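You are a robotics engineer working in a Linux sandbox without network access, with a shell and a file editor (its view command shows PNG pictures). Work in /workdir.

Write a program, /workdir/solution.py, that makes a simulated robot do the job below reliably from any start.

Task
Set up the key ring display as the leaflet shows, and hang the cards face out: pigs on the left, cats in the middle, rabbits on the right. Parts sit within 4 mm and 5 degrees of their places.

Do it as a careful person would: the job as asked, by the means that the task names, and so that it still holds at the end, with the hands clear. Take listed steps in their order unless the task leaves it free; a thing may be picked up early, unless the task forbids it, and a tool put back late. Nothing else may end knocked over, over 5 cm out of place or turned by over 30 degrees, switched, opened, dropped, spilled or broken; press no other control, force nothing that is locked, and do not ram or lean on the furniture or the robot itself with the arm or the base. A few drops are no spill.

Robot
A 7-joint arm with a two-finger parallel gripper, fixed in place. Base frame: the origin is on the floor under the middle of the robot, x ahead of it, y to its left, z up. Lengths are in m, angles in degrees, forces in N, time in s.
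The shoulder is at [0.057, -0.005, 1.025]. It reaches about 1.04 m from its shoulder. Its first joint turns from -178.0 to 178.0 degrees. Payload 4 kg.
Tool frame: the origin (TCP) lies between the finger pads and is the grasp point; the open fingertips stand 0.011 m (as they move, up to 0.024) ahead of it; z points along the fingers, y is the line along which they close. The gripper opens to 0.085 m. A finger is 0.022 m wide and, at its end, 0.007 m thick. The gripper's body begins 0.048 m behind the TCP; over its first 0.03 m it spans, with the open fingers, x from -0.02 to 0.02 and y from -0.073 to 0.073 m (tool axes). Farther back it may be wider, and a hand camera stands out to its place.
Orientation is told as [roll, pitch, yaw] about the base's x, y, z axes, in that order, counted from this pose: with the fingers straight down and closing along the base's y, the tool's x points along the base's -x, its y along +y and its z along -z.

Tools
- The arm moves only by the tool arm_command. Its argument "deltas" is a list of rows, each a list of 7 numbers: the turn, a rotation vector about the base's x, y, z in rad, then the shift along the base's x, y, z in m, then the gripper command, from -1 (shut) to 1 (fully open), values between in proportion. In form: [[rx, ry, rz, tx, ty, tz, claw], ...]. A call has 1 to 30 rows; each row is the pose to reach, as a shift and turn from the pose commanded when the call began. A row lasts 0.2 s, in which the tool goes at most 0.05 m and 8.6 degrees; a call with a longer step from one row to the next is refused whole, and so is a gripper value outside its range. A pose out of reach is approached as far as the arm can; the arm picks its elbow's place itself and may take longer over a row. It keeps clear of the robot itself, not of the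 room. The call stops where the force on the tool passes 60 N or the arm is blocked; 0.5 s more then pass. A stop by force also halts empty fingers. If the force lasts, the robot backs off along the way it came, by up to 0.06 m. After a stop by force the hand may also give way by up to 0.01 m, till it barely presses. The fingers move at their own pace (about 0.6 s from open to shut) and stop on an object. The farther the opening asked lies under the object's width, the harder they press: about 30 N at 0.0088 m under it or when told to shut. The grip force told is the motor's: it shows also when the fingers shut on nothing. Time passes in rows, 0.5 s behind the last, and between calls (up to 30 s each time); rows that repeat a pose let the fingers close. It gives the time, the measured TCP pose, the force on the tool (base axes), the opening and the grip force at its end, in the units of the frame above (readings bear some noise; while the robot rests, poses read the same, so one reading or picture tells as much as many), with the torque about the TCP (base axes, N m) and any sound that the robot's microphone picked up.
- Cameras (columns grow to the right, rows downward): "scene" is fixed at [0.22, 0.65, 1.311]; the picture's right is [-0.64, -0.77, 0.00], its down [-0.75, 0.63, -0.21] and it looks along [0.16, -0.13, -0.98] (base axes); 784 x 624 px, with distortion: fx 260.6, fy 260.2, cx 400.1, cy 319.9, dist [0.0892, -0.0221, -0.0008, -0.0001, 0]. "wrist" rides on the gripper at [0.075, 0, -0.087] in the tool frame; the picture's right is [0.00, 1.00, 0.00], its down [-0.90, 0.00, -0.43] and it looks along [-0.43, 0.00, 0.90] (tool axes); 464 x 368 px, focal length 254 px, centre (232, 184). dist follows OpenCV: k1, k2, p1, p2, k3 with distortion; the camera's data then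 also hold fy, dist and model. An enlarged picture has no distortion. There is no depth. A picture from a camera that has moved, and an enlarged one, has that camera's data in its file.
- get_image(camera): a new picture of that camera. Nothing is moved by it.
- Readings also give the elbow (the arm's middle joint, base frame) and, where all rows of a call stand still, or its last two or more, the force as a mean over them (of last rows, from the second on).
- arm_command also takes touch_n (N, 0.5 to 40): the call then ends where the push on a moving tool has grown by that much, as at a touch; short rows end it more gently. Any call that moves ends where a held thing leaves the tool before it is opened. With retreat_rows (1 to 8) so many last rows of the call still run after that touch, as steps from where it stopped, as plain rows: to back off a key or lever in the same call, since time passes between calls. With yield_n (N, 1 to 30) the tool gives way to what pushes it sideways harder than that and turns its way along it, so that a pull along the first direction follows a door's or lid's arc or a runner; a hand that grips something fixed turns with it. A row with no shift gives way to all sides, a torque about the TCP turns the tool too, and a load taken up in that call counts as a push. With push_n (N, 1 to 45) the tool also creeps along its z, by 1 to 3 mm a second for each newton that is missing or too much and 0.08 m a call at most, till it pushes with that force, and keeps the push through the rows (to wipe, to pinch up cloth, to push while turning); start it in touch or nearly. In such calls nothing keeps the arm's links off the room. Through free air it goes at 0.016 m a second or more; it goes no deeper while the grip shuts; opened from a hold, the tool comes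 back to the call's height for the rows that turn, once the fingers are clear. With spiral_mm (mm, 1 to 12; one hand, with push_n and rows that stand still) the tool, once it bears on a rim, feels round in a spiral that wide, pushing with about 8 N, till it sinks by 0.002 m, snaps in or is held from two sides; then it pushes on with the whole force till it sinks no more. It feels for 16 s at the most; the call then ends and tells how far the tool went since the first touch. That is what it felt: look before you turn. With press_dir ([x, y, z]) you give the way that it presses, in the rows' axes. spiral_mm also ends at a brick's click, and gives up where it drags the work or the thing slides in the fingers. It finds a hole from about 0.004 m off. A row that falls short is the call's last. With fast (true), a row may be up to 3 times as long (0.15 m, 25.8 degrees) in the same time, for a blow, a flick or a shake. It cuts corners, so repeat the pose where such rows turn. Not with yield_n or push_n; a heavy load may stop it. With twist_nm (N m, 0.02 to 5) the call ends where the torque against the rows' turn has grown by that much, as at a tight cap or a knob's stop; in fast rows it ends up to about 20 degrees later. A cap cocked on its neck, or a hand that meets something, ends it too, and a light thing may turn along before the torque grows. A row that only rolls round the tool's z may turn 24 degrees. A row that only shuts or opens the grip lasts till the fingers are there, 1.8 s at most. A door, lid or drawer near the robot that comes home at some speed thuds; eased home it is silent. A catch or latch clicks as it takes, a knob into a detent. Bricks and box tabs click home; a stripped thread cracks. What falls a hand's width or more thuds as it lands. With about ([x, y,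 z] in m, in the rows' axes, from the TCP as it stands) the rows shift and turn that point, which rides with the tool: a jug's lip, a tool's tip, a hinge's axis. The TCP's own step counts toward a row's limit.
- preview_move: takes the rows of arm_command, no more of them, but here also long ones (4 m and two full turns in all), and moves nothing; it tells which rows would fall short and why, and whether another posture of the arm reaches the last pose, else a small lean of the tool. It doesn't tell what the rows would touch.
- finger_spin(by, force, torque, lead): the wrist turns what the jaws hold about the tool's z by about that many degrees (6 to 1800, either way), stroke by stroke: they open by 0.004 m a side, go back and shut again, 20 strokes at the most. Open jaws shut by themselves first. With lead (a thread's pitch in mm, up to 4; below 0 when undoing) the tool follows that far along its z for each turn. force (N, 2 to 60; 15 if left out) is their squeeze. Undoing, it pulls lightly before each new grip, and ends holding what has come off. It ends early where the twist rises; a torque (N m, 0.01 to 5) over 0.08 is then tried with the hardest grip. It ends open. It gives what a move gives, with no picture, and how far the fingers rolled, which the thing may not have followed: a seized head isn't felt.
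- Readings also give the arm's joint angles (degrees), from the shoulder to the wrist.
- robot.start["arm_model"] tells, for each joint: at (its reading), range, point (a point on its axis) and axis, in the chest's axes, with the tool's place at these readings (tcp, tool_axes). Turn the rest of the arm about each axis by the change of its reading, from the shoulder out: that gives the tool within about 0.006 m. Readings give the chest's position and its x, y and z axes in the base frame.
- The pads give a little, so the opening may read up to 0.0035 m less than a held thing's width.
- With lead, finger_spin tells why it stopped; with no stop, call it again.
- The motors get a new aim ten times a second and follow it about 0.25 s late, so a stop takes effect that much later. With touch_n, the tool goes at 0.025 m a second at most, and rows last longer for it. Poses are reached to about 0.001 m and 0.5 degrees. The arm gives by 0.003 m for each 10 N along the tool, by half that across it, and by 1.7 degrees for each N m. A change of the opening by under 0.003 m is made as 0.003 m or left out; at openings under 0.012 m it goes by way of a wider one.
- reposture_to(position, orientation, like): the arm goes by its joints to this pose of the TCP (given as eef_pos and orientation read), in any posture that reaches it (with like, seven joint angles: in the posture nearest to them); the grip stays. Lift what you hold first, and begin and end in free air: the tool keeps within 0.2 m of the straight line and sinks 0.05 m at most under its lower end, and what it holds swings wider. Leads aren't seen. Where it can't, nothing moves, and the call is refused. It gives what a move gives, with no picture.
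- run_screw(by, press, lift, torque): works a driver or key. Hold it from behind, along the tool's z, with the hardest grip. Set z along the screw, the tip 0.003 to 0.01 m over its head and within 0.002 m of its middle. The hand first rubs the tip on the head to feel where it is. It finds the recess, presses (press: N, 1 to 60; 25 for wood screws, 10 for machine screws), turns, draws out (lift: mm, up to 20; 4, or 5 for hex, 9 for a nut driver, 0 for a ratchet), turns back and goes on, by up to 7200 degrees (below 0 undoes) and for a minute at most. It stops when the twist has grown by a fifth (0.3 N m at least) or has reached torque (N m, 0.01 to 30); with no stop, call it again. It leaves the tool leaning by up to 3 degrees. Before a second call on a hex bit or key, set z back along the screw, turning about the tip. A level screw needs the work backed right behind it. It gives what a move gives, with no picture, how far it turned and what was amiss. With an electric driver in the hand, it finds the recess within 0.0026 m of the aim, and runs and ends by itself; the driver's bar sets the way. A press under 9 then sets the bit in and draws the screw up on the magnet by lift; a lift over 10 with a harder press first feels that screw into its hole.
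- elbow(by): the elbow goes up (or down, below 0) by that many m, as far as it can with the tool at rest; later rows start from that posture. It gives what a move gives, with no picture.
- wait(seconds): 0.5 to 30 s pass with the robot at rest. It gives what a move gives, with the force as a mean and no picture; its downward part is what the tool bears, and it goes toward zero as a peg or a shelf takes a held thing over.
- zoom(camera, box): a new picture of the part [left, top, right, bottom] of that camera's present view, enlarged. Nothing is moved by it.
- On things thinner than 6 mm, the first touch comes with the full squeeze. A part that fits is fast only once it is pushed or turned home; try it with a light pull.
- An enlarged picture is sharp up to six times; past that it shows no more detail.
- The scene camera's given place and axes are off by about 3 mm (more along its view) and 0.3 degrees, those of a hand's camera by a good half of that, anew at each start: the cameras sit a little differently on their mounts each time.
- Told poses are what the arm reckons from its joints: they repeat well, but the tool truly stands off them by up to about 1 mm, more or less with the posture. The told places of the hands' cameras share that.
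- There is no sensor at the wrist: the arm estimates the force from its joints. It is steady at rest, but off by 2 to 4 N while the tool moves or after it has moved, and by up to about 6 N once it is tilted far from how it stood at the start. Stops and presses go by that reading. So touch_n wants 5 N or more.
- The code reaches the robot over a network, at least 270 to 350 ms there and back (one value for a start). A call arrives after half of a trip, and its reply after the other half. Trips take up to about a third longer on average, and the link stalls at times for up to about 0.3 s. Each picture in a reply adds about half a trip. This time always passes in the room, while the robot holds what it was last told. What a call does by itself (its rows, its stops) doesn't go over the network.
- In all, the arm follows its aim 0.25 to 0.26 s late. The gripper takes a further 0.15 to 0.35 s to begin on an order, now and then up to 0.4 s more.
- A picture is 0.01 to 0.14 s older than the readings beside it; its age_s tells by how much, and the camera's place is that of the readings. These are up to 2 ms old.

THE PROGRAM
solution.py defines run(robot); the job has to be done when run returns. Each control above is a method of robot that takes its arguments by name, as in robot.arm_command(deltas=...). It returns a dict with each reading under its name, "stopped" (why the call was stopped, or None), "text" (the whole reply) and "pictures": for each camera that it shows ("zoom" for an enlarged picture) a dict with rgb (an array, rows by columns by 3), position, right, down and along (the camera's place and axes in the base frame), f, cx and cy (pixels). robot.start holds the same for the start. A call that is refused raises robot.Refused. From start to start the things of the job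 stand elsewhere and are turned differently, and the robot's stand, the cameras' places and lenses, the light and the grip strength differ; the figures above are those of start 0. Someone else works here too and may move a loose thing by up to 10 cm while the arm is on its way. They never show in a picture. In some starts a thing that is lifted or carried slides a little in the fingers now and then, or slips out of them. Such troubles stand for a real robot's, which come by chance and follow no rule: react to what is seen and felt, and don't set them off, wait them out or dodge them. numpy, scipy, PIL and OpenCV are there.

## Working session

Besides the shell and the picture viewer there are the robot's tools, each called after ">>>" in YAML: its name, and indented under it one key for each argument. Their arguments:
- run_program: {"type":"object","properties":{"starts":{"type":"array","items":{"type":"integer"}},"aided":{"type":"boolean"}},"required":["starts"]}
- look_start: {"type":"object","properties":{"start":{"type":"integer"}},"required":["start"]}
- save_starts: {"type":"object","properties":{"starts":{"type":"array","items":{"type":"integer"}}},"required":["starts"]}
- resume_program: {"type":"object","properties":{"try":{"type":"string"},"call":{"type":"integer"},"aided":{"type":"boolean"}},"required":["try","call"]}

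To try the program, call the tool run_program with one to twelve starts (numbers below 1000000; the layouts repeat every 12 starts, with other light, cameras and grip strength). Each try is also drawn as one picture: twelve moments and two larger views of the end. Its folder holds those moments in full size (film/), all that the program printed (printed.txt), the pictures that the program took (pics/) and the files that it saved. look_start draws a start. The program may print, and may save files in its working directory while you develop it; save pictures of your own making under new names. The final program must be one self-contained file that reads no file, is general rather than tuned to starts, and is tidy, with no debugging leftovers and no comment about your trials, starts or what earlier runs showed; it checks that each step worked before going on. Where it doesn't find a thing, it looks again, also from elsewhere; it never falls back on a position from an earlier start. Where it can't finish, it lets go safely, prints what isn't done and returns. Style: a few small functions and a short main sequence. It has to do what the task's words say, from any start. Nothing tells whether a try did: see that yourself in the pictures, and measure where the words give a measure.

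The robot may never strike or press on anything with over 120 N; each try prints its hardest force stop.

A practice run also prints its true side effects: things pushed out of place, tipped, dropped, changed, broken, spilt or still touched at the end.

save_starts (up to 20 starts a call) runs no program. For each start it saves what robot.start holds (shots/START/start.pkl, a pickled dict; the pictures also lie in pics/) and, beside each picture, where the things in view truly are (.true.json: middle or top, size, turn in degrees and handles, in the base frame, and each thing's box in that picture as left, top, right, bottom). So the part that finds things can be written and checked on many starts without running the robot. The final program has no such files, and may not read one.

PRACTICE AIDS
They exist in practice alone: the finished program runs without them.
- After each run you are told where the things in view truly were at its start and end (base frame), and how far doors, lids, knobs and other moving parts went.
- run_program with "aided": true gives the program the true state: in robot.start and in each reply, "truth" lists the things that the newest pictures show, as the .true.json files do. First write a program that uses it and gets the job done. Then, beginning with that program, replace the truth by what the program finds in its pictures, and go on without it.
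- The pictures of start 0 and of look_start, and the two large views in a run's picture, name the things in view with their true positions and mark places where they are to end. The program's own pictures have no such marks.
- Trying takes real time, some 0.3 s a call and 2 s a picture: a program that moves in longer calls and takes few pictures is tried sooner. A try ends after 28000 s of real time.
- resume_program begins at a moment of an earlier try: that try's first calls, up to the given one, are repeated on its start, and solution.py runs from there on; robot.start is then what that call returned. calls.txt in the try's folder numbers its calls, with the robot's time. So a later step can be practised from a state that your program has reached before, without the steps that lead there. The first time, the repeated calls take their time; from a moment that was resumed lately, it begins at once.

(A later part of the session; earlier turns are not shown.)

```bash
cd /workdir; cat src/k_handle.py src/l_job.py
```

```text
# ---------------------------------------------------------------- handling

GOOD_ENOUGH = 5.0
LIGHT_SQUEEZE = 2.2 * MM
LOOSE = 2 * MM


class Handler:
    """Picks things up and puts them in their places."""

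    def __init__(self, eyes):
        self.eyes, self.arm, self.camera, self.bench = eyes, eyes.arm, eyes.camera, eyes.bench
        self.width, self.misses = OPEN, {}

    def plan_pick(self, things, goals):
        """The thing, grip, tool pose and posture with which one of the things gets to a goal best, or None."""
        best = (np.inf, None)
        for with_rests in (False, True):
            for thing in things:
                ways = options(self.bench, self.camera, thing, place_of(self.bench, thing), GRIPS[thing.kind], False)
                if ways.costs.min() < best[0]:
                    _, onward, postures = stages(self.bench, self.camera, thing, goals, rests(self.bench, thing) if with_rests else [])
                    costs, tools, joints = ways.best(postures)
                    k = (costs + onward).argmin()
                    best = min(best, (costs[k] + onward[k], (thing, GRIPS[thing.kind][k], tools[k], joints[k])), key=itemgetter(0))
            if best[0] < GOOD_ENOUGH:
                break
        return best[1]

    def plan_put(self, goals):
        """The best place to go on to with the held thing as it sits in the fingers, and the tool pose there.
        A doubtful thing does not go into the display."""
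        thing, grip = self.arm.held, Grip(inv(self.arm.hold), self.width, 0)
        for with_rests in (False, True):
            between = rests(self.bench, thing) if with_rests else []
            costs, tools, _ = zip(*[options(self.bench, self.camera, thing, place, [grip], True).best(self.arm.joints)
                                    for place in goals + between])
            costs = np.ravel(costs) + np.minimum(stages(self.bench, self.camera, thing, goals, between)[0], 50)
            costs[0] += np.inf if thing.doubtful and goals[0].drawn in STEPS else 0
            if costs.min() < GOOD_ENOUGH:
                break
        if np.isinf(costs.min()):
            raise Trouble(f"there is no place for the {thing.kind.shape.name} as it is held")
        return (goals + between)[costs.argmin()], tools[costs.argmin()][0]

    def pick(self, thing, grip, tool, posture):
        """Take a thing and lift it out. Nothing is taken where a close look shows that the grip won't do."""
        arm, bench = self.arm, self.bench
        (back,), (lifted,) = hand_way(place_of(bench, thing), tool[None])
        arm.fingers(grip.width + PLAY)
        arm.travel(back[-1], bench.obstacles(), [tool, lifted[-1]], posture)
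        relative, views = inv(thing.pose) @ tool, []
        for mm in (0.7, 0.5) if self.eyes.check_store(thing) else (3, 1):
            moved = self.eyes.sight(thing, views, mm)
            place, planned, tool = place_of(bench, thing), tool, thing.pose @ relative
            if moved > 8 * MM or np.isinf(hand_costs(bench, thing, place, tool[None], [grip.width], False)[0]):
                bench.failures.append(planned)
                return
            tool = shift(-Z * min(self.misses.get(thing, 0), 3) * 0.6 * MM) @ tool
            arm.go(tool @ at(z=-28))
        if grip.width + PLAY > OPEN:
            tool = self.scoop(thing.pose, grip.width, tool)
        if not (arm.feel(tool, tool[:3, 2], 4 * MM) or apart(arm.tool, tool)[0] < 3 * MM) or not self.grasp(thing, grip):
            self.misses[thing] = self.misses.get(thing, 0) + 1
            self.withdraw(thing.kind)
            raise Trouble(f"the {thing.kind.shape.name} could not be taken")
        if arm.line(shift(place.out * (place.depth + HANDLING[thing.kind].lift * MM)) @ arm.tool, 8 * MM):
            raise Trouble(f"the {thing.kind.shape.name} did not come out")
        self.eyes.check_hold()

    def scoop(self, T, width, tool):
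        """Get the fingers round a board at T that is nearly as wide as they open: lean the hand so that one finger
        goes down first, push the board flush with it, and let the other down. Gives the tool pose for the grip then."""
        inward, up = T[:3, 2] * np.copysign(1, T[2, 2]), T[:3, 1] * -np.sign(T[:3, 1] @ tool[:3, 2])
        edge = facing(up, np.cross(inward, up), origin(T) - inward * width / 2)
        poses = [edge @ at(y=over, z=height) @ turn(X, lean) @ inv(edge) @ tool
                 for over, height, lean in ((-3, 20, 7), (-3, 7, 7), (2.5, 7, 7), (4, 7, 0), (4.3, 0, 0))]
        self.arm.go(poses[0])
        self.arm.follow(np.concatenate([straight(A, B, 2 * MM, 1) for A, B in zip(poses, poses[1:])]), touch_n=10)
        return poses[-1]

    def grasp(self, thing, grip):
        """Close the fingers on a thing. Gives whether they hold it."""
        self.width = grip.width
        self.arm.fingers(grip.width - HANDLING[thing.kind].squeeze * MM)
        if -4 * MM < self.arm.width - grip.width < 2.5 * MM and self.arm.reply["gripper_force"] > 2:
            seen = inv(self.arm.tool) @ Place(thing.kind, thing.pose).turned_like(self.arm.tool @ inv(grip.pose))
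            thing.pose = self.arm.tool @ nudged(inv(grip.pose), step_between(inv(grip.pose), seen) * [0, 1, 0, 1, 0, 1])
            self.arm.gripped = self.arm.width
            self.arm.take(thing)
        return self.arm.held is thing

    def withdraw(self, kind, *first):
        """Go on through any poses given, let go, and draw the hand back, all without a pause."""
        arm, last = self.arm, first[-1] if first else self.arm.tool
        poses = np.array([*first, last, last, last, *straight(last, last @ at(z=-HANDLING[kind].back), 8 * MM)])
        arm.held = None
        arm.rows(step_between(arm.tool, poses), np.where(np.arange(len(poses)) > len(first), self.width + PLAY, arm.asked))

    def tool_at(self, place, gap):
        """The tool pose with which the held thing is out of the mouth of a place by gap."""
        return shift((place.depth + gap) * place.out) @ place.turned_like(self.arm.tool @ self.arm.hold) @ inv(self.arm.hold)

    def short_of(self, place):
        """How far the held thing still has to go into a place."""
        return (origin(self.arm.tool @ self.arm.hold) - origin(place.pose)) @ place.out

    def lower(self, place, aside):
        """Bring the held thing into a place, feeling its way. Gives whether it got there, or so deep into a socket that
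        it will sink there by itself."""
        legs = [(-5 * MM, MM)] * (place.depth > 0.012) + [(4 * MM - place.depth, 4 * MM)] * (not 0 < place.depth <= 0.012)
        legs += [(-place.depth - HANDLING[place.kind].press * MM, MM)]
        all(self.arm.feel(shift(aside) @ self.tool_at(place, gap), -place.out, 1.2 * pace) for gap, pace in legs)
        deep = place.depth - 0.011 if place.out[2] > 0.9 else 0
        return self.short_of(place) < (max(min(0.45 * place.depth, 5 * MM), deep) if place.mouths else 0.01)

    def slide(self, place, aside):
        """Let the held panel down its grooves, with a light grip that keeps it from jamming. Gives whether it got so
        near its seat that it will sink there by itself."""
        entered = self.arm.feel(shift(aside) @ self.tool_at(place, -14 * MM), -place.out, 1.8 * MM)
        if self.eyes.check_hold() < 3 * MM and entered:
            self.arm.fingers(self.width - 3 * MM)
            self.arm.feel(shift(aside) @ self.tool_at(place, -place.depth - 3 * MM), -place.out, 3 * MM, 9)
        return self.short_of(place) < 0.02

    def leant_on(self, place, stood):
        """How far the display has been pushed back from where a place stood. It gives way before the arm feels it."""
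        self.eyes.follow_place(place)
        FITLOG(None, 'push left %.1f yield %.1f' % (self.short_of(place) / MM, (stood - origin(place.pose)) @ place.out / MM), *[0] * 5)
        return (stood - origin(place.pose)) @ place.out

    def on_rim(self, place, stood):
        """Whether the held peg has stayed out of its hole."""
        return self.leant_on(place, stood) > 1.1 * MM or self.short_of(place) > 9.2 * MM

    def thread(self, place, aside):
        """Start the held card on its peg, and bring it on if neither gives way. Gives whether it got there."""
        followed = replace(place)
        self.eyes.follow_place(followed)
        self.arm.line(shift(aside) @ self.tool_at(place, -5 * MM), 1.5 * MM, touch_n=12)
        return (self.leant_on(followed, origin(followed.pose)) < 2 * MM and self.eyes.check_hold() < 3 * MM
                and self.lower(place, aside))

    def wiggle(self, place):
        """Circle with the held peg against the rim of its hole, widest the way that the camera judges worst."""
        closing, share = self.arm.tool[:3, 1], np.linspace([0], [1], 17)[1:]
        circles = 2.4 * np.sin(4 * np.pi * share) * unit(np.cross(closing, place.out)) + np.cos(4 * np.pi * share) * closing
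        self.arm.follow(shift(np.sin(np.pi * share) ** 0.5 * circles * MM) @ self.arm.tool)

    def push(self, place, aside):
        """Start the held peg in its hole, with a light grip that lets it turn into line. Gives whether it has gone in."""
        started = shift(aside) @ self.tool_at(place, -4 * MM)
        self.arm.fingers(self.width - LIGHT_SQUEEZE)
        self.eyes.follow_place(place)
        stood = origin(place.pose)
        self.arm.line(started, 2 * MM, touch_n=12)
        if self.on_rim(place, stood):
            self.wiggle(place)
            return not self.on_rim(place, stood)
        return True

    def way_home(self, place, tool, left):
        """Tool poses that push a peg on by what is left of its way, and a little more."""
        return straight(tool, shift(-(left + MM) * place.out) @ tool, 2.5 * MM)

    def reseat(self, step):
        """Take a peg that has worked loose by its tip, raise that into line with the hole, and push it home again."""
        arm, peg, place = self.arm, self.bench.placed[step], located(self.bench, step)
        costs, tools, _ = options(self.bench, self.camera, peg, place, GRIPS[PEG], True).best()
        if np.isinf(costs.min()):
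            raise Trouble("a loose peg can't be reached")
        self.width, relative = GRIPS[PEG][costs.argmin()].width, inv(place.pose) @ tools[costs.argmin()]
        arm.fingers(self.width + PLAY)
        arm.travel(place.pose @ relative @ at(z=-40), self.eyes.obstacles(), [place.pose @ relative])
        self.eyes.follow_place(place)
        if (out := self.eyes.gauge(peg, place)) is None:
            return
        arm.go(shift(origin(peg.pose @ at(z=25)) - origin(place.pose @ at(z=25))) @ place.pose @ relative, 8 * MM)
        arm.fingers(self.width - LIGHT_SQUEEZE)
        in_line = place.pose @ at(y=-1, z=out / MM) @ relative
        self.withdraw(PEG, *straight(arm.tool, in_line, 2.5 * MM), *self.way_home(place, in_line, out))
        peg.pose = place.rest

    def firm_pegs(self):
        """Push home the pegs that two looks show to be well out: one that has just been seen so, and those under
        cards, which creep out while the display is leant on."""
        placed = self.bench.placed
        suspects = [step for step in placed if step.kind is PEG and apart(placed[step].pose, located(self.bench, step).rest)[0] > LOOSE]
        first = self.eyes.looseness(suspects + [step.mouths[0][0] for step in placed if step.kind in CARDS])
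        second = self.eyes.looseness([step for step in first if first[step] > LOOSE])
        for step in second:
            if first[step] + second[step] > 2 * LOOSE:
                self.reseat(step)

    def insert(self, place, miss):
        """Try to bring the held thing into a place and let it go there, aiming so far to the side that the camera
        judges worst. Gives whether it went in."""
        aside = miss * unit(np.cross(self.arm.tool[:3, 1], place.out) + 0.25 * rng.normal(size=3))
        aside -= (aside @ place.out) * place.out
        if place.mouths:
            self.arm.go(shift(aside) @ self.tool_at(place, 9 * MM))
            self.eyes.check_hold()
            self.arm.go(shift(aside) @ self.tool_at(place, 4 * MM))
        firm, pushed = self.arm.asked, place.kind is PEG and place.drawn in STEPS
        enter = {PEG: self.push, PANEL: self.slide, **dict.fromkeys(CARDS, self.thread)} if place.drawn in STEPS else {}
        if enter.get(place.kind, self.lower)(place, aside):
            self.withdraw(place.kind, *self.way_home(place, self.arm.tool, self.short_of(place)) if pushed else [])
        elif self.arm.asked != firm:
            self.arm.fingers(firm)
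        return not self.arm.held

    def put(self, place, tool):
        """Set the held thing into a place. It stays in the hand where it has slid so that the way has to be planned anew."""
        arm, thing = self.arm, self.arm.held
        (back,), (lifted,) = hand_way(place, tool[None])
        arm.travel(lifted[-1], self.eyes.obstacles(), [tool, back[-1]])
        if self.eyes.check_hold() > 4 * MM:
            return
        for miss in np.array([0, 1.3, -1.3, 0.3, 2.6, -2.6] if place.mouths else [0]) * MM:
            self.eyes.check_mouths(place)
            if self.insert(place, miss):
                break
            arm.line(self.tool_at(place, HANDLING[thing.kind].lift * MM), 5 * MM)
        else:
            raise Trouble(f"the {thing.kind.shape.name} did not go in")
        self.eyes.check_seat(thing, place)

    @contextmanager
    def trying(self, tool):
        """Note the tool pose of a step that fails, so that another one is preferred from then on."""
        try:
            yield
        except Trouble as trouble:
            self.bench.failures += [tool] * (not isinstance(trouble, Slipped))
            raise

    def bring(self, things, goals):
        """Take one of the things to one of the goals, by way of rests if need be. Gives the thing, or None if none
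        can be gripped."""
        arm = self.arm
        for _ in range(16):
            if arm.held:
                things, (place, tool) = [arm.held], self.plan_put(goals)
                with self.trying(tool):
                    self.put(place, tool)
                if place in goals and not arm.held:
                    return things[0]
            else:
                for thing in things:
                    if thing.doubtful:
                        self.eyes.read(thing)
                plan = self.plan_pick(things, goals)
                if not plan:
                    return None
                with self.trying(plan[2]):
                    self.pick(*plan)
        raise Trouble(f"the {things[0].kind.shape.name} does not get to its place")

    def park(self, thing, shunned=NO_BOXES):
        """Put a thing out of the way. Gives whether that could be done."""
        places = rests(self.bench, thing, shunned)
        return bool(places and self.bring([thing], places))

    def set_down(self, thing):
        """Lower the held thing onto the freest spot of the board, however it sits in the fingers, and let go."""
        arm, bench = self.arm, self.bench
        tools = products(bench.frame @ SPOTS[::2], SPINS[::3], facing(-Z, X))
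        tools = shift(Z * (bench.frame[2, 3] - apply(tools[0] @ arm.boxes(), CORNERS)[..., 2].min())) @ tools
        worth = clearance(tools[:, None] @ arm.boxes(), bench.boxes(thing), 0.06) - 0.02 * efforts(tools[:, None])[1].min(1)
        worth -= 0.1 * norm(origin(tools) - origin(bench.frame), axis=1)
        for tool in tools[np.argsort(-worth)[:8]]:
            if arm.reach(shift(0.05 * Z) @ tool, self.eyes.obstacles(), [tool]):
                arm.feel(shift(-0.03 * Z) @ tool, -Z, 3 * MM)
                self.withdraw(thing.kind)
                bench.things.remove(thing)
                return

    def shove(self, thing, count=1500):
        """Draw a thing into the open with the shut fingertips pressed on it. Gives whether there is a way."""
        arm, bench = self.arm, self.bench
        points, areas = surface_of(thing, 999)
        points = points[unit(areas)[:, 2] > 0.6]
        if place_of(bench, thing).mouths or not len(points):
            return False
        tools = facing(rng.normal(size=(count, 3)) * 0.35 - Z, rng.normal(size=(count, 3)), rng.choice(points, count))
        moves = shift(rng.normal(size=(count, 1, 3)) * [0.05, 0.05, 0] * np.linspace([0], [1], 7))
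        tools = tools @ shift(-Z * fingertip(0))
        ways = np.concatenate([(tools @ at(z=-50))[:, None], moves @ tools[:, None]], 1)
        room = clearance((moves[:, :, None] @ thing.boxes).reshape(count * 7, -1, 4, 4), bench.boxes(thing), 0.05).reshape(count, -1)
        ends = origin(moves[:, -1] @ thing.pose)
        worth = room[:, -1] - 0.2 * norm(ends - origin(plinth_goal(bench) @ at(y=-100)), axis=1) - 0.3 * norm(origin(tools) - origin(thing.pose), axis=1)
        worth[(room.min(1) < min(room[0, 0], 0.01) - 2 * MM) | ~within(bench.frame @ box(1000, (-150, 300), 2000), ends)] = -np.inf
        worth[clearance((ways[:, :, None] @ hand_boxes(0)).reshape(count, -1, 4, 4), bench.boxes(thing)) < 2 * MM] = -np.inf
        worth -= 0.01 * efforts(ways[:, [0, 1, -1]], bench.obstacles(thing))[1].min(1)
        if np.isinf(worth.max()):
            return False
        above, first, *_, last = ways[worth.argmax()]
        arm.fingers(0)
        arm.travel(above, bench.obstacles(), [first, last])
        arm.feel(shift(-5 * MM * Z) @ first, unit(origin(first) - origin(above)), 3 * MM, 5)
        arm.line(shift(origin(last) - origin(first)) @ arm.tool, 5 * MM, push_n=5, press_dir=[0, 0, -1])
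        arm.line(arm.tool @ at(z=-50), 10 * MM)
        thing.pose = shift((origin(last) - origin(first)) / 2) @ thing.pose
        if not self.eyes.examine(thing):
            raise Trouble(f"the {thing.kind.shape.name} has gone astray")
        return True

    def free(self, things, goal):
        """Move away a loose neighbour that keeps the hand from these things or from their goal, or else shove one of them."""
        bench, bodies = self.bench, np.concatenate([all_boxes(things), goal.pose @ goal.kind.shape.boxes])
        zones = shift(np.array([origin(thing.pose) for thing in (*things, goal)])) @ box(160, 160, 400)
        others = [other for other in bench.loose(GRIPS) if other not in things and clearance(other.boxes[None], zones)[0] < 0]
        others.sort(key=lambda other: clearance(other.boxes[None], bodies, 0.1)[0])
        everything, bench.things = bench.things, [thing for thing in bench.things if thing not in others]
        culprits = others if others and self.plan_pick(things, [goal]) else []
        bench.things = everything
        nearest = sorted(things, key=lambda thing: apart(thing.pose, goal.pose)[0])
        if not (any(self.park(other, zones) for other in culprits) or any(map(self.shove, culprits + nearest))):
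            raise Trouble(f"the {things[0].kind.shape.name} can't be reached")

    def carry_out(self, step):
        """Do one step of the leaflet."""
        for _ in range(6):
            things = self.bench.loose([step.kind])
            if not things:
                raise Trouble(f"a {step.kind.shape.name} is not to be seen")
            goal = located(self.bench, step)
            done = self.bring(things, [goal])
            if done:
                self.bench.placed[step] = done
                return
            self.free(things, goal)
        raise Trouble(f"the {step.kind.shape.name} can't be reached")


# ---------------------------------------------------------------- setting the plinth

WALL = 29.3 * MM
WALL_GRIPS = products(at(np.array([-110, 110]), 42.8), facing(-Z, X), HALF_TURNS[::3], shift(-Z * fingertip(WALL)))


def plinth_goal(bench):
    """Between the holders, facing the robot, where the hand gets at the display from the front and from above."""
    return bench.frame @ at(0, origin(inv(bench.frame) @ shift(SHOULDER))[1] / MM + 545, 15)


def drag_ways(bench, count=300):
    """Ways to slide the plinth to its goal, the best first: four poses each, and the loose things that are in the way."""
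    plinth = bench.one(PLINTH)
    start = level(plinth.pose)
    whole = step_between(start, plinth_goal(bench)) * [0, 0, 1, 1, 1, 0]
    knots = whole * np.sort(np.append(rng.uniform(0, 1, (count, 2)), [[0, 1]] * count, 1))[..., None]
    knots[:, 1:3] += rng.normal(size=(count, 2, 6)) * rng.uniform(0, 1, (count, 1, 1)) * [0, 0, 0.5, 0.06, 0.08, 0]
    ways = nudged(start, np.linspace(knots[:, :-1], knots[:, 1:], 20, axis=2).reshape(count, -1, 6))
    bodies, others = ways @ PLINTH.shape.boxes[0], [thing for thing in bench.things if thing is not plinth]
    room = np.array([clearance(bodies, thing.boxes) for thing in others]).T
    hit = room < np.array([min(0.012, clearance(bodies[:1, :1], thing.boxes)[0] - MM) for thing in others])
    cost = np.abs(np.diff(knots, axis=1)).sum(1) @ [0, 0, 0.3, 1, 1, 0] + 8 * (0.03 - np.maximum(room, 0.012)).sum(1)
    cost += hit @ [1 if thing.kind in GRIPS else 100 for thing in others]
    overhang = np.abs(origin(inv(bench.frame) @ ways)[..., 1])
    cost += 100 * (overhang.max(1) > np.maximum(overhang[:, 0] + MM, 0.14))
    return [(nudged(start, knots[k]), list(itertools.compress(others, hit[k]))) for k in np.argsort(cost) if cost[k] < 100]


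def drag_plan(bench):
    """The best way for the plinth that the arm can follow: its poses, the grip, and what has to be cleared away first."""
    for knots, in_the_way in drag_ways(bench)[:40]:
        way = np.concatenate([knots[:1]] + [straight(A, B, 8 * MM, 3) for A, B in zip(knots, knots[1:])])
        tools = way[None, ::3] @ WALL_GRIPS[:, None]
        room = clearance((tools[:, :, None] @ hand_boxes(WALL + 0.012)).reshape(len(tools), -1, 4, 4),
                         bench.boxes(bench.one(PLINTH), *in_the_way))
        cost = efforts(tools)[1].min(1) + np.where(room > 4 * MM, 30 * (0.03 - room), np.inf)
        if cost.min() < 3:
            return way, WALL_GRIPS[cost.argmin()], in_the_way
    raise Trouble("there is no way for the plinth")


def drag(hands, way, grip):
    """Slide the plinth along a way by the back wall of one of its sockets."""
    arm, eyes, plinth = hands.arm, hands.eyes, hands.bench.one(PLINTH)
    arm.fingers(WALL + 0.012)
    arm.travel(way[0] @ grip @ at(z=-70), eyes.obstacles(), way[::6] @ grip)
    eyes.sight(plinth, [], 3)
    if apart(plinth.pose, way[0])[0] > 8 * MM:
        return
    tools = level(plinth.pose) @ inv(way[0]) @ way @ grip
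    arm.go(tools[0] @ at(z=-25))
    hands.width = WALL + 5 * MM
    if arm.feel(tools[0], -Z, 4 * MM) and hands.grasp(plinth, Grip(grip, WALL, 0)):
        arm.follow(tools[1:], touch_n=20)
    hands.withdraw(PLINTH)
    eyes.inspect(plinth, 8)


def set_plinth(hands):
    """Slide the bare plinth to where the display is to stand."""
    bench = hands.bench
    for _ in range(8):
        distance, angle = apart(level(bench.one(PLINTH).pose), plinth_goal(bench))
        if distance < 0.012 and angle < 4:
            return
        way, grip, in_the_way = drag_plan(bench)
        zone = np.concatenate([way[::4] @ box(310, 145, 60), [way[-1] @ box(340, (-100, 90), 60)]])
        if not in_the_way:
            drag(hands, way, grip)
        elif not (any(hands.park(thing, zone) for thing in in_the_way) or any(map(hands.shove, in_the_way))):
            raise Trouble("the plinth's way can't be cleared")
    raise Trouble("the plinth does not get to its place")


# ---------------------------------------------------------------- the job

def back_off(hands):
    """After a trouble: take the hand into free air, put down what it holds, and forget what has been lost."""
    arm, bench = hands.arm, hands.bench
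    for put_down in (hands.park, hands.set_down, hands.set_down):
        with suppress(Trouble, arm.robot.Refused):
            bench.things = [thing for thing in bench.things if not thing.lost]
            if (outside := arm.clear_of(arm.tool, hands.eyes.obstacles())) is not arm.tool:
                arm.line(outside, 4 * MM, touch_n=15)
            if arm.held:
                put_down(arm.held)


def undone(bench):
    return [step for step in STEPS if step not in bench.placed]


def run(robot):
    hands = Handler(Lookout(Arm(robot)))
    for _ in range(25):
        try:
            hands.eyes.look_over()
            if not undone(hands.bench):
                print("The display is set up.")
                return
            if len(hands.bench.placed) == 1:
                set_plinth(hands)
            for step in undone(hands.bench):
                hands.carry_out(step)
                hands.firm_pegs()
        except (Trouble, robot.Refused) as trouble:
            print("Trouble:", trouble)
            back_off(hands)
    print("Not done:", ", ".join(step.kind.shape.name for step in undone(hands.bench)))
```

```bash
cd /workdir; cat src/j_look.py
```

```text
# ---------------------------------------------------------------- looking

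UNKNOWN = np.array([box(1000, 500, (0, 110)), box(1300, (200, 450), (0, 280))])
DISPLAY_FRONT = products(at(x=np.arange(-120, 121, 60)), at(z=np.arange(0, 241, 60)), at(y=-50))
PEG_TIP = np.array([((2.4, y, 25), Z) for y in (-1.5, -0.5, 0.5, 1.5)]
                   + [((0, 3.94 * s, z), s * Y) for s in (-1, 1) for z in (13, 17, 21)])


def surface_of(thing, most=60):
    """Some points on a thing, and the normals times areas that go with them."""
    spots = thing.kind.shape.spots
    spots = spots[rng.permutation(len(spots))[:most]]
    return apply(thing.pose, spots[:, 0]), spots[:, 1] @ thing.pose[:3, :3].T


def lettering(header, view):
    """How much the view looks like the text "little charms", upright on the front of a header at this pose."""
    x, z = np.meshgrid(np.arange(-80, 80.1, 1), np.arange(-20, 20.1, 1))
    points = np.stack([x, np.full(x.shape, -7.5), z], -1).reshape(-1, 3) * MM
    seen = view.sees(HEADER.shape, header, points).reshape(x.shape)
    letters, ascenders, gap = np.abs(z) < 6, np.abs(z - 10.5) < 2, (np.abs(z) < 6) & (np.abs(x + 16) < 4)
    if seen[letters].mean() < 0.4 or unit(origin(header) - view.eye) @ header[:3, 1] < 0.25:
        return 0
    light = view.features[2].take(view.project(header[None], points)[1][0]).reshape(x.shape)
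    ink = seen & (light > np.percentile(light[seen], 35) + 0.25)

    def inked(zone):
        return ink[zone].sum() / max(seen[zone].sum(), 1)

    upright = 2 * (inked(ascenders) - inked(ascenders[::-1, ::-1])) - inked(gap) + inked(gap[::-1, ::-1])
    return inked(letters) + upright - 3 * max(inked(z > 15), inked(z < -15)) - 0.05


def legibility(kind, T, view):
    """How clearly the view shows the marks of a part at this pose: 0 where they would be out of sight."""
    if kind is HEADER:
        return lettering(T, view)
    *_, share, strength, length = edge_misses(MARKS[kind][1], T, view, 0.6 * MM)
    return length @ (strength * np.exp(-share ** 2) - 0.3) / (length.sum() + 30)


class Lookout:
    """Keeps what is known of the bench up to date, with the hand's camera."""

    def __init__(self, arm):
        self.arm, self.camera, self.bench, self.surveys = arm, HandCamera(arm), Bench(AHEAD), 0

    def obstacles(self):
        return self.bench.obstacles(self.arm.held)

    def close_up(self, thing, points=None):
        return self.camera.close_up(thing.corners if points is None else points, self.bench.boxes(thing, part="screens"))

    def best_views(self, tools, points, areas, least_room):
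        """Those of these tool poses from which a surface shows, the best first."""
        arm, screens = self.arm, self.bench.boxes(self.arm.held, part="screens")
        worth = -0.1 * efforts(tools[:, None], self.obstacles())[1].min(1) - np.array([0.3, 0.001]) @ apart(tools, arm.tool)
        room = clearance(tools[:, None] @ arm.boxes(), np.concatenate([self.obstacles(), STAND]))
        possible = np.isfinite(worth) & (room >= least_room)
        sight = np.array([self.camera.sight(tool, points, areas, np.concatenate([screens, tool @ arm.screens()]))
                          for tool in tools[possible]])
        order = np.argsort(-worth[possible] - sight / sight.max(initial=0.01))
        return tools[possible][order[sight[order] > 0.03]]

    def visit(self, points, areas, unlike=(), count=400):
        """Go to where a surface shows well, from another side than in any views given. Gives whether there is such a place."""
        ways = unit(unit(rng.normal(size=(count, 3)) * [1, 1, 0]) - Z * np.tan(rng.uniform(0.5, 1.5, (count, 1))))
        distances = np.maximum(1.3 * np.ptp(points, axis=0).max(), 0.17) + rng.uniform(0, 0.12, (count, 1))
        tools = self.camera.aimed(points.mean(0), ways, distances, rng.normal(size=(count, 3)))
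        for view in unlike:
            tools = tools[unit(origin(tools @ self.camera.lens) - points.mean(0)) @ unit(view.eye - points.mean(0)) < 0.85]
        return any(self.arm.reach(tool, self.obstacles()) for tool in self.best_views(tools, points, areas, 0.03)[:5])

    def examine(self, thing):
        """Look for a thing anew in close views from two sides, however it may lie. Where it isn't there after all,
        it is struck off. Gives whether it is kept."""
        bench, kind, views = self.bench, thing.kind, []
        for _ in range(2):
            if self.visit(*surface_of(thing), views):
                views.append(self.close_up(thing, np.concatenate(thing.corners + CORNERS[:, None] * 0.015)))
        if not views:
            return True
        bench.things.remove(thing)
        for other in bench.things:
            account_for(other, views)
        found = [Thing(kind, T) for tilt in tilts(kind) if (T := bench.search(kind, views, tilt, thing.pose[None])) is not None]
        credits = [bench.credit(other, views) for other in found]
        if max(credits, default=0) > 0:
            thing.pose, thing.doubtful = found[np.argmax(credits)].pose, kind in MARKS
            bench.things.append(thing)
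        return thing in bench.things

    def gather(self, views):
        """Add the missing things that the views show and a close look bears out."""
        for _ in range(3):
            if all([self.examine(thing) for thing in self.bench.seek(views) if thing.kind in GRIPS]):
                break

    def sight(self, thing, views, mm):
        """Add a close view of a thing from here to the views, and set its pose by them. Gives how far it has moved,
        or inf where it had to be looked for anew."""
        views.append(self.close_up(thing))
        with suppress(Trouble):
            moved = refit(thing, views, mm)
            if agreement(thing.kind, thing.pose, views[-1:])[0] > 0.45 and self.bench.bears(thing):
                return moved
        views.clear()
        if not self.examine(thing):
            raise Trouble(f"the {thing.kind.shape.name} has been moved")
        return np.inf

    def inspect(self, thing, mm):
        """Look closely at a thing from where it shows well."""
        self.visit(*surface_of(thing))
        self.sight(thing, [], mm)

    def read(self, thing):
        """Look at the two sides of a part that may bear its marks till they show, to tell which way round it is."""
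        kind, views, (points, areas) = thing.kind, [], surface_of(thing, 999)
        normal = thing.pose[:3, :3] @ MARKS[kind][0]
        for side in sorted((normal, -normal), key=lambda side: side @ (origin(thing.pose) - SHOULDER)):
            on_side = unit(areas) @ side > 0.9
            if thing.doubtful and self.visit(points[on_side], areas[on_side]) and self.sight(thing, views, 3) < np.inf:
                scores = np.array([[legibility(kind, T, view) for view in views] for T in thing.pose @ kind.alike])
                best = scores.sum(1).argmax()
                thing.pose, thing.doubtful = thing.pose @ kind.alike[best], scores[best, -1] < 0.3

    def check_store(self, thing):
        """Take a round thing that stands in its holder to be where the holder is seen to have it: being large, the
        holder shows better how far off it is. Gives whether the thing is such a one."""
        place = place_of(self.bench, thing)
        if place.base is not PEG_BLOCK:
            return False
        refit(self.bench.one(PEG_BLOCK), [self.close_up(self.bench.one(PEG_BLOCK))], 3)
        thing.pose = located(self.bench, place.drawn).turned_like(thing.pose)
        return True

    def check_hold(self):
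        """See how the held thing sits in the fingers. Gives how far that has changed."""
        arm, thing = self.arm, self.arm.held
        close = HANDLING[thing.kind].doubt * np.repeat([np.radians(1), MM], 3)
        spreads = [close, np.append(close[:3] * [1, 5, 1], [4 * MM, close[4], 4 * MM]), np.array([0.05, 0.17, 0.05, 0.01, MM, 0.01])]
        sight = origin(thing.pose) - origin(arm.tool @ self.camera.lens)
        axes = facing(sight, np.cross(arm.tool[:3, 1], sight))[:3, :3]
        moved = track(thing, thing.kind, [self.close_up(thing)], spreads, axes, 0.85 if thing.kind in CARDS else 0.78)
        arm.take(thing)
        return moved

    def peek(self, holder, point, out, count=200):
        """Shift the hand till it has a good view of a mouth from another side, and take that view."""
        across = facing(out, X + 0.3 * Y + 0.1 * Z, origin(holder.pose @ shift(point)))
        ring = origin(across @ SPINS[::2] @ at(x=13, z=1))
        steps = np.clip(rng.normal(size=(count, 6)), -1.3, 1.3) * rng.uniform(0.3, 1, (count, 1)) * np.repeat([0.22, 0.05], 3)
        ways = nudged(self.arm.tool, steps[:, None] * np.linspace([0], [1], 11))
        room = clearance((ways[:, 1:, None] @ self.arm.boxes()).reshape(count, -1, 4, 4), self.obstacles(), 9 * MM)
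        rays = unit(origin(ways[:, [0, -1]] @ self.camera.lens) - origin(across))
        parallax = norm(rays[:, 0] - rays[:, 1], axis=1) * (room > 8 * MM)
        tools = ways[parallax > min(0.2, 0.4 * parallax.max()), -1]
        for tool in self.best_views(tools, ring, np.tile(out, (len(ring), 1)), 8 * MM) if len(tools) else []:
            if np.abs(reaching(tool, self.arm.joints) - self.arm.joints).max() < 25:
                self.arm.line(tool)
                break
        return self.close_up(holder, apply(across, CORNERS * [0.04, 0.04, 0]))

    def follow(self, point, mm=2.5):
        """See from here where the display stands. Where it tips, it is taken to have shifted as it has at the point."""
        parts, whole = self.bench.display()
        local = inv(whole.pose) @ shift(point)
        views = [self.camera.close_up(whole.corners, self.bench.boxes(*parts, part="screens"))]
        with suppress(Hidden):
            track(whole, in_sight(whole, views), views, [slack(whole.kind, mm) * k for k in (1, 2, 4)], enough=0.6)
            self.bench.stand(shift(origin(whole.pose @ local) - origin(level(whole.pose) @ local)) @ level(whole.pose))

    def follow_place(self, place):
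        """Move a place in the display along with the display."""
        if place.drawn in STEPS:
            self.follow(origin(place.pose))
            place.pose = located(self.bench, place.drawn).pose

    def check_mouths(self, place):
        """Look at the mouths of a place from two sides, and move the place to where they are."""
        start = self.arm.tool
        self.follow_place(place)
        for holder, point in place.mouths:
            views = [self.close_up(holder), self.peek(holder, point, place.out)]
            self.arm.go(start)
            with suppress(Trouble if holder.kind is POST else Hidden):
                refit(holder, views, 1.3)
            place.pose = located(self.bench, place.drawn).pose

    def gauge(self, peg, place):
        """Find a peg in the display by its dark tip. Gives how far it is out of its hole, or None if the tip is hidden."""
        peg.pose = place.rest
        view = self.close_up(peg)
        tip, outward = np.swapaxes(PEG_TIP @ facing(Z, -origin(inv(peg.pose) @ view.camera))[:3, :3].T, 0, 1)
        if not view.project(place.pose @ sagging(np.array([0, 3.0])), (tip + 1.5 * outward) * MM)[2].all():
            return None
        out, aside = np.reshape(np.meshgrid(np.arange(-0.6, 7, 0.2), np.arange(-6, 6.1, 0.5)), (2, -1))
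        poses = place.pose @ sagging(out, aside)
        scores = darkness(view, poses, tip, outward)
        FITLOG(PEG, peg.pose, poses[scores.argmax()], [view], np.array([scores.max(), out[scores.argmax()]]), True, peg.pose[:3, :3])
        if scores.max() < 0.15:
            raise Trouble("a peg is not in its hole")
        peg.pose = poses[scores.argmax()]
        return out[scores.argmax()] * MM

    def looseness(self, steps):
        """How far the pegs of these steps are out of their holes, as far as three places show them."""
        outs = dict.fromkeys(steps)
        for _ in range(3):
            unseen = [step for step in steps if outs[step] is None]
            if unseen:
                tips = np.array([located(self.bench, step).rest @ at(z=25) for step in unseen])
                self.visit(origin(tips), unit(tips[:, :3, 1] + tips[:, :3, 2]))
                self.follow(origin(tips).mean(0))
                outs.update({step: self.gauge(self.bench.placed[step], located(self.bench, step)) for step in unseen})
        return {step: out or 0 for step, out in outs.items()}

    def check_seat(self, thing, place):
        """See that a thing which has been let go at a place has stayed there."""
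        thing.pose = landing(thing.kind, place.pose)
        if not place.mouths:
            self.inspect(thing, 6)
            return
        self.follow_place(place)
        thing.pose = place.rest
        if thing.kind is PEG and place.drawn in STEPS:
            self.gauge(thing, place)
            return
        refit(thing, [self.close_up(thing)], 2)
        if not place.has(thing):
            raise Trouble(f"the {thing.kind.shape.name} does not sit right")

    def overlook(self, middle):
        """Go to where the bench shows round so many mm right of its middle, each time a little differently.
        Gives whether there is a way."""
        spread = np.linspace(0.5 * min(self.surveys, 1), 1.5, 40)
        a, b, up, yaw, tilt = rng.normal(size=(5, 40)) * np.array([[40], [50], [15], [25], [8]]) * spread
        eyes = self.bench.frame @ at(middle + a, b - 110, 480 + up) @ turn(Z, 90 + yaw) @ turn(Y, tilt - 30) @ turn(X, 180)
        tools, obstacles = eyes @ shift(-origin(self.camera.lens)), np.concatenate([self.obstacles(), self.bench.frame @ UNKNOWN])
        return any(self.arm.reach(tool, obstacles) for tool in tools[efforts(tools[:, None])[1].min(1) < 2][:8])

    def find_board(self):
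        """Find the kit's board with the scene camera, or else with the hand's."""
        frame = board_frame(self.arm.robot.get_image(camera="scene")["pictures"]["scene"])
        for middle in (0, 150, -150):
            if frame is None and self.overlook(middle):
                frame = board_frame(self.camera.wide_picture())
        if frame is None:
            raise Trouble("the kit is not to be seen")
        self.bench.frame = level(frame)

    def survey(self):
        """Take pictures of the whole bench, and of the display from its front."""
        arm, bench = self.arm, self.bench
        if not arm.held:
            arm.fingers(OPEN)
        pictures = [self.camera.wide_picture() for middle in (380, 80, -250) if self.overlook(middle)]
        if not pictures:
            raise Trouble("the arm found no way to look at the bench")
        if self.camera.white is None:
            self.camera.calibrate(white_of([picture["rgb"] for picture in pictures]))
        if len(bench.placed) > 3:
            front = bench.placed[STEPS[0]].pose @ DISPLAY_FRONT
            if self.visit(origin(front), -front[:, :3, 1]):
                pictures.append(self.camera.wide_picture())
        self.surveys += 1
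        return [self.camera.view(picture, arm.screens()) for picture in pictures]

    def confirm(self, thing, views):
        """Whether a known thing is still where it was, as far as the views can tell."""
        for view in views:
            view.screen(self.bench.boxes(thing, self.arm.held, part="screens"))
        trial = replace(thing)
        try:
            return (agreement(thing.kind, thing.pose, views)[2] < 0.02
                    or refit(trial, views, 2) < 5 * MM and slid(thing.kind, trial.pose, views) is trial.pose)
        except Trouble as trouble:
            return isinstance(trouble, Hidden)

    def still_there(self, step):
        """Whether a close look shows the part of a step in the display."""
        part = self.bench.placed[step]
        for _ in range(2):
            try:
                self.visit(*surface_of(part))
                self.check_seat(part, located(self.bench, step))
                return True
            except Trouble:
                part.pose = located(self.bench, step).rest
        return False

    def check_display(self, views):
        """Find the display again, and strike off the parts that have left it: any that holds no later one, and
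        that the views don't bear out."""
        bench, (parts, whole) = self.bench, self.bench.display()
        for view in views:
            view.screen(bench.boxes(*parts, self.arm.held, part="screens"))
        starts = [whole.pose] * 2
        if agreement(whole.kind, whole.pose, views)[0] < 0.5:
            starts += [T for T in [bench.search(PLINTH, views) for _ in range(3)] if T is not None]
        found = fit(whole.kind, starts, views, slack(whole.kind, 4))
        bench.stand(level(whole.pose if found is None else found))
        for step in reversed(STEPS[1:]):
            if step in bench.placed and not any(earlier is step for later in bench.placed for earlier, _ in later.mouths):
                part = bench.placed[step]
                for view in views:
                    view.screen(bench.boxes(part, self.arm.held, part="screens"))
                edges, colour, share = agreement(part.kind, part.pose, views)
                if not (min(edges, colour) > 0.6 and share > 0.05 or self.still_there(step)):
                    bench.things.remove(bench.placed.pop(step))

    def verify(self, things):
        """Strike off those of these things that a close look does not bear out."""
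        for thing in things:
            with suppress(Trouble):
                self.inspect(thing, 3)

    def recall(self, views):
        """Go through the known things that the views don't bear out. A part gets a close look; what parts may cover
        stays where it was, unless it shows clearly elsewhere."""
        bench = self.bench
        for thing in bench.loose(KINDS):
            if thing is self.arm.held or self.confirm(thing, views):
                continue
            if thing.kind in GRIPS:
                self.verify([thing])
            elif (found := bench.search(thing.kind, views, FLUSH, thing.pose[None])) is not None:
                if agreement(thing.kind, found, views)[0] > agreement(thing.kind, thing.pose, views)[0] + 0.15:
                    thing.pose = found

    def take_stock(self, views):
        """Keep the things that are still there, and find the others: first where they belong, then anywhere."""
        bench = self.bench
        self.recall(views)
        known, bench.things = bench.things, []
        for view in views:
            view.screen(NO_BOXES)
        for thing in known:
            bench.add(thing, views * (thing is not self.arm.held))
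        for spread, kind in itertools.product((leeway(0.1, 1, 4, 2), leeway(0.1, 3, 10, 6)), PACKING):
            bench.find(kind, bench.homes(kind), views, spread)
        bench.seek(views, PACKING)
        bench.reframe()
        self.arm.brink = bench.frame @ at(y=-110)
        for kind in (HEADER, PANEL, POST, PEG, *CARDS, FINIAL):
            bench.find(kind, bench.homes(kind), views, leeway(2 if kind in CARDS else 1, 1, 2, 1))
        for kind in bench.missing():
            if bench.placed and kind in GRIPS:
                bench.find(kind, np.array([place.rest for place in places_for(bench, kind, STEPS)]), views, slack(kind, 3))
        self.verify([thing for thing in bench.loose(GRIPS) if known and thing not in known])
        self.gather(views)

    def rummage(self, views):
        """Look for what is missing in the patches of the bench that the views show worst, the largest first."""
        bench, points = self.bench, self.bench.floor_points()
        unseen = 1 / (1 + sum(view.project(EYE[None], points)[2][0] for view in views)) ** 3
        near = norm(points[:, None] - points, axis=2) < 0.12
        for _ in range(4):
            patch = near[(near @ unseen).argmax()]
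            if bench.missing() and self.visit(points[patch], unseen[patch, None] * Z):
                view = self.camera.view(self.camera.wide_picture(), self.arm.screens())
                for thing in bench.things:
                    account_for(thing, [view])
                self.gather([view])
            unseen[patch] *= 0.01

    def look_over(self):
        """Find all things on the bench, from more places if need be, and see which steps are done."""
        bench = self.bench
        if not bench.things:
            self.find_board()
        views = self.survey()
        if len(bench.placed) == 1:
            bench.placed.clear()
        if bench.placed:
            self.check_display(views)
        self.take_stock(views)
        bench.placed[STEPS[0]] = bench.one(PLINTH)
        if bench.missing() and bench.one(LEAFLET):
            self.rummage(views)
        for step in STEPS[1:]:
            for thing in bench.all(step.kind):
                if thing not in (self.arm.held, *bench.placed.values()) and located(bench, step).has(thing):
                    bench.placed.setdefault(step, thing)
        bench.stand(level(bench.one(PLINTH).pose))
```

```bash
cd /workdir; cat src/e_kit.py; ls runs | tail -12; grep -v "fit#" runs/068_start42/log.txt | grep -n -i "trouble\|yellow" | head -60
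```

```text
# ---------------------------------------------------------------- the kit
# Each part has the axes it will have in the display: x to the right, y to the back, z up.

FRONT = turn(X, 90)
HALF_TURNS = np.array([EYE, turn(X, 180), turn(Y, 180), turn(Z, 180)])
SPINS = turn(Z, np.arange(0.0, 360, 15))
COLUMNS = (-62, 0, 62)


@dataclass(eq=False)
class Kind:
    """A kind of thing: its shape and colour, how many there are, how it can lie, and which turns leave it the same."""
    shape: Shape
    colour: str
    count: int
    lies: list
    alike: np.ndarray = field(default_factory=lambda: EYE[None])
    same: np.ndarray = field(default_factory=lambda: EYE[None])
    least: tuple = (0.45, 0.45, 0.01)


@dataclass(eq=False)
class Thing:
    """A thing at a pose. It is doubtful till its marks have shown which way round it is."""
    kind: Kind
    pose: np.ndarray
    doubtful: bool = False
    lost: bool = False

    @property
    def boxes(self):
        return self.pose @ self.kind.shape.boxes

    @property
    def corners(self):
        return apply(self.boxes, CORNERS).reshape(-1, 3)

    @property
    def screens(self):
        return self.pose @ self.kind.shape.screens


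def plinth():
    shape = Shape("plinth", 12).block(box(280, 114.6, 30), "red wood")
    for x in (-110, 110):
        shape.mark(at(x, 12.5, 15), 30.9, 30.9, weight=4)
    return shape.mark(at(y=-57.5) @ FRONT, 152, 20, "grey")


def post_top():
    shape = Shape("post", 9).line([(14.9, 7.9, 111), (6.2, 7.9, 111), (6.2, -7.9, 111), (14.9, -7.9, 111)], Z, weight=3)
    return shape.mark(at(-4.5, 0, 111), 8.7, 8.7, round=True, weight=3)


def post():
    shape = post_top().block(box(29.8, 29.8, (-109, 111)), "red wood", 2).solid(box(26, 26, (-111, -109)))
    shape.line([(14.9, 7.9, 111), (14.9, 7.9, -87), (14.9, -7.9, -87), (14.9, -7.9, 111)], X)
    return shape.line([(14.9, 7.9, -87), (14.9, -7.9, -87)], X, weight=5)


def with_holes(shape):
    for x in COLUMNS:
        shape.mark(at(x, -7.5, 28) @ FRONT, 8.7, 8.9, "dark", round=True, weight=3)
    return shape


def panel():
    return with_holes(Shape("panel", 10).block(box(206, 15, 84), "pale wood", 3))


def header():
    return Shape("header", 9).block(box(206, 15, 52), "green", 3)


def finial():
    egg = [(10.6 * np.sin(a), -14.2 * np.cos(a)) for a in np.radians(np.arange(20, 181, 16))]
    shape = Shape("finial", 3).turned([(0, -21), (4, -21), (4, -13)], "").bare(box(50, 50, 50))
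    shape.turned(egg, "white", rounded=True).screened(box(12, 12, 16))
    return shape.solid(box(19, 19, (-13, 14)), box(7.6, 7.6, (-21, -13)), screen=False)


def peg():
    profile = [(0, -25), (2.7, -25), (3.94, -23), (3.94, 23), (2.7, 25), (0, 25)]
    return Shape("peg", 4).turned(profile, "dark wood").bare(box(9, 9, (24, 26))).solid(box(7.6, 7.6, 50), screen=False).screened(box(5, 5, 48))


def card(colour):
    shape = Shape(colour + " card", 4).block(box(46, 2.3, 76), colour).solid(box(20, (-13, -1), (-22, -2)))
    shape.mark(at(0, -1.15, -4.5) @ FRONT, 41, 41, "grey").bare(box(26, 9, (-25, 2)))
    for side in (FRONT, inv(FRONT)):
        shape.mark(at(z=26.3) @ side @ at(z=1.15), 12, 12, "-" + colour, round=True, weight=3)
    return shape


def holder(name, size, places, opening, round=False):
    """A block of the kit, with its origin under its middle and slots or holes in its top."""
    shape = Shape(name, 11).block(box(*size[:2], (0, size[2])), "pale wood")
    for x, y in places:
        shape.mark(at(x, y, size[2]), *opening, round=round)
    return Kind(shape, "pale wood", 1, [EYE], least=(0.4, 0.05, 0.05))


def leaflet():
    sheet = Shape("leaflet", 20).block(box(420, (0, 3), (0, 297)), "white")
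    return joined((sheet, turn(X, -30))).solid(box(420, (60, 150), (0, 90)), screen=False)


FLAT = [turn(X, 90), turn(X, -90)]
PLINTH = Kind(plinth(), "red wood", 1, [EYE], HALF_TURNS[::3], least=(0.55, 0.3, 0.01))
POST = Kind(post(), "red wood", 2, [turn(Y, -90), EYE], products(HALF_TURNS[:2], SPINS[::6]), least=(0.55, 0.15, 0.01))
PANEL = Kind(panel(), "pale wood", 2, [EYE, turn(Y, 90), *FLAT], HALF_TURNS, least=(0.45, 0.1, 0.01))
HEADER = Kind(header(), "green", 1, [EYE, turn(Y, 90), *FLAT], HALF_TURNS, least=(0.35, 0.5, 0.01))
FINIAL = Kind(finial(), "white", 2, [EYE, turn(X, 84)], same=SPINS)
PEG = Kind(peg(), "dark wood", 6, [FRONT], same=products(HALF_TURNS[:2], SPINS), least=(0.5, 0.15, 0.01))
CARDS = [Kind(card(colour), colour, 2, FLAT * 2 + list(turn(X, np.array([30.0, 60, 120, -30, -60, -120]))), HALF_TURNS)
         for colour in ("pink", "yellow", "blue")]

RACK_SLOTS = [(0, y) for y in (-55, 0, 55)]
CARD_SLOTS = list(itertools.product((-80, 0, 80), (-35, 35)))
PEG_HOLES = list(itertools.product((-82.5, -27.5, 27.5, 82.5), (-27.5, 27.5)))
RACK = holder("rack", (230, 150, 20), RACK_SLOTS, (209, 18))
CARD_BLOCK = holder("card block", (230, 110, 18), CARD_SLOTS, (48, 3.4))
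PEG_BLOCK = holder("peg block", (210, 100, 20), PEG_HOLES, (9, 9), round=True)
LEAFLET = Kind(leaflet(), "white", 1, [EYE], least=(0.4, 0.35, 0.01))

# The side of a part whose marks tell which way round it is, and their outlines.
MARKS = {POST: (Z, post_top()), PANEL: (-Y, with_holes(Shape("panel", 10))), HEADER: (-Y, None)}
KINDS = [RACK, CARD_BLOCK, PEG_BLOCK, LEAFLET, PLINTH, HEADER, *CARDS, FINIAL, PANEL, POST, PEG]

# How the kit is packed on its board, and where in each holder the parts stand.
PACKING = {RACK: at(-295.6, 73.5), CARD_BLOCK: at(295, 75.7), PEG_BLOCK: at(290.3, -89)}
AHEAD = at(290, 490, 750) @ turn(Z, -45)    # about where the bench is, seen from the robot
WALLS = np.array([box((-900, -540), 2000, (0, 1500)), box(2000, (330, 700), (0, 1500)), box((680, 900), 2000, (0, 1500))])
BOARD, TABLE = box(880, 330, (-9, 0)), box(1400, (-230, 700), (-300, -9))
IN_RACK = products(at(*np.transpose(RACK_SLOTS), 6), HALF_TURNS[::3])
ON_END = products(at(*np.transpose(RACK_SLOTS), 6), at(x=55, z=103) @ turn(Y, 90), HALF_TURNS)
SLOTS = {PANEL: (RACK, np.concatenate([IN_RACK @ at(z=42), ON_END]), 14), HEADER: (RACK, IN_RACK @ at(z=26), 14),
         PEG: (PEG_BLOCK, at(*np.transpose(PEG_HOLES), 31), 14), FINIAL: (PEG_BLOCK, at(*np.transpose(PEG_HOLES), 32.8), 8.2),
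         **{kind: (CARD_BLOCK, products(at(*np.transpose(CARD_SLOTS), 43), HALF_TURNS[::3]), 13) for kind in CARDS}}
LAID_OUT = {**PACKING, POST: at(-290, np.array([-62, -127]), 15) @ turn(Y, -90),
            LEAFLET: products(at(x=np.arange(-400, 401, 20)), at(y=np.arange(190, 331, 14), z=-9), turn(Z, np.arange(-15.0, 16, 5)))}


066_start34
067_start2
068_start35
068_start36
068_start37
068_start38
068_start39
068_start40
068_start41
068_start42
068_start43
068_start44
5:37 150s examine yellow card[335 193 4] x[0 -0.9 0.4] z[-1 0 0] -> yellow card[336 193 4] x[0 -0.9 0.5] z[-1 0 0] ERR [-1.4 -0.7 -0.8]
74:332 760s TROUBLE Slipped('a thing slipped out of the fingers') ['carry_out', 'bring', 'pick', 'line', 'follow', 'rows', 'note']
142:657 1324s carry_out step12 yellow card
143:657 1324s pick yellow card[216 37 41] x[1 0 0] z[0 -0.1 1] grip46@[0 -9 20] z[0 0.3 -1] x[0 -1 -0.3] 
145:670 1337s put step12 yellow card[0 40 73] x[1 0 0] z[0 -0.1 1] 
190:878 1753s park yellow card[335 192 4] x[0 -0.9 0.5] z[-1 0 0] 
191:878 1755s pick yellow card[335 192 4] x[0 -0.9 0.5] z[-1 0 0] grip76@[-8 6 0] z[-0.7 -0.7 0] x[-0.7 0.7 0] 
193:890 1775s TROUBLE Trouble('there is no place for the yellow card as it is held') ['carry_out', 'free', '<genexpr>', 'park', 'bring', 'plan_put']
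194:891 1779s park yellow card[345 203 46] x[0 -0.9 0.5] z[-1 0 0]
195:891 1784s set_down yellow card[345 203 46] x[0 -0.9 0.5] z[-1 0 0]
202:972 1935s examine yellow card[-21 -87 10] x[0.1 1 0] z[1 -0.1 -0.3] -> GONE ERR [0.4 -0.8 -0.8]
204:980 1956s examine yellow card[-780 -1491 -1347] x[0 0.8 -0.6] z[1 -0.2 -0.2] -> yellow card[-780 -1491 -1347] x[0 0.8 -0.6] z[1 -0.2 -0.2] ERR [-758.8 -1408.3 -1356.4]
215:1030 2058s carry_out step18 yellow card
216:1030 2058s free step18 yellow card[0 41 157] x[1 0 0] z[0 -0.1 1]
217:1030 2058s shove yellow card[-780 -1491 -1347] x[0 0.8 -0.6] z[1 -0.2 -0.2]
218:1030 2059s TROUBLE Trouble("the yellow card can't be reached") ['carry_out', 'free']
224:1092 2192s carry_out step18 yellow card
225:1092 2192s free step18 yellow card[0 41 157] x[1 0 0] z[0 -0.1 1]
226:1092 2192s shove yellow card[-780 -1491 -1347] x[0 0.8 -0.6] z[1 -0.2 -0.2]
227:1092 2192s TROUBLE Trouble("the yellow card can't be reached") ['carry_out', 'free']
233:1156 2291s carry_out step18 yellow card
234:1156 2291s free step18 yellow card[1 41 157] x[1 0 0] z[0 -0.1 1]
235:1156 2291s shove yellow card[-780 -1491 -1347] x[0 0.8 -0.6] z[1 -0.2 -0.2]
236:1156 2291s TROUBLE Trouble("the yellow card can't be reached") ['carry_out', 'free']
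242:1216 2395s carry_out step18 yellow card
243:1216 2395s free step18 yellow card[0 41 157] x[1 0 0] z[0 -0.1 1]
244:1216 2395s shove yellow card[-780 -1491 -1347] x[0 0.8 -0.6] z[1 -0.2 -0.2]
245:1216 2395s TROUBLE Trouble("the yellow card can't be reached") ['carry_out', 'free']
251:1280 2519s carry_out step18 yellow card
252:1280 2519s free step18 yellow card[0 42 157] x[1 0 0] z[0 -0.1 1]
253:1280 2519s shove yellow card[-780 -1491 -1347] x[0 0.8 -0.6] z[1 -0.2 -0.2]
254:1280 2519s TROUBLE Trouble("the yellow card can't be reached") ['carry_out', 'free']
260:1358 2661s carry_out step18 yellow card
261:1358 2661s free step18 yellow card[1 41 157] x[1 0 0] z[0 -0.1 1]
262:1358 2661s shove yellow card[-780 -1491 -1347] x[0 0.8 -0.6] z[1 -0.2 -0.2]
263:1358 2661s TROUBLE Trouble("the yellow card can't be reached") ['carry_out', 'free']
269:1423 2757s carry_out step18 yellow card
270:1423 2757s free step18 yellow card[0 41 157] x[1 0 0] z[0 -0.1 1]
271:1423 2757s shove yellow card[-780 -1491 -1347] x[0 0.8 -0.6] z[1 -0.2 -0.2]
272:1423 2757s TROUBLE Trouble("the yellow card can't be reached") ['carry_out', 'free']
```

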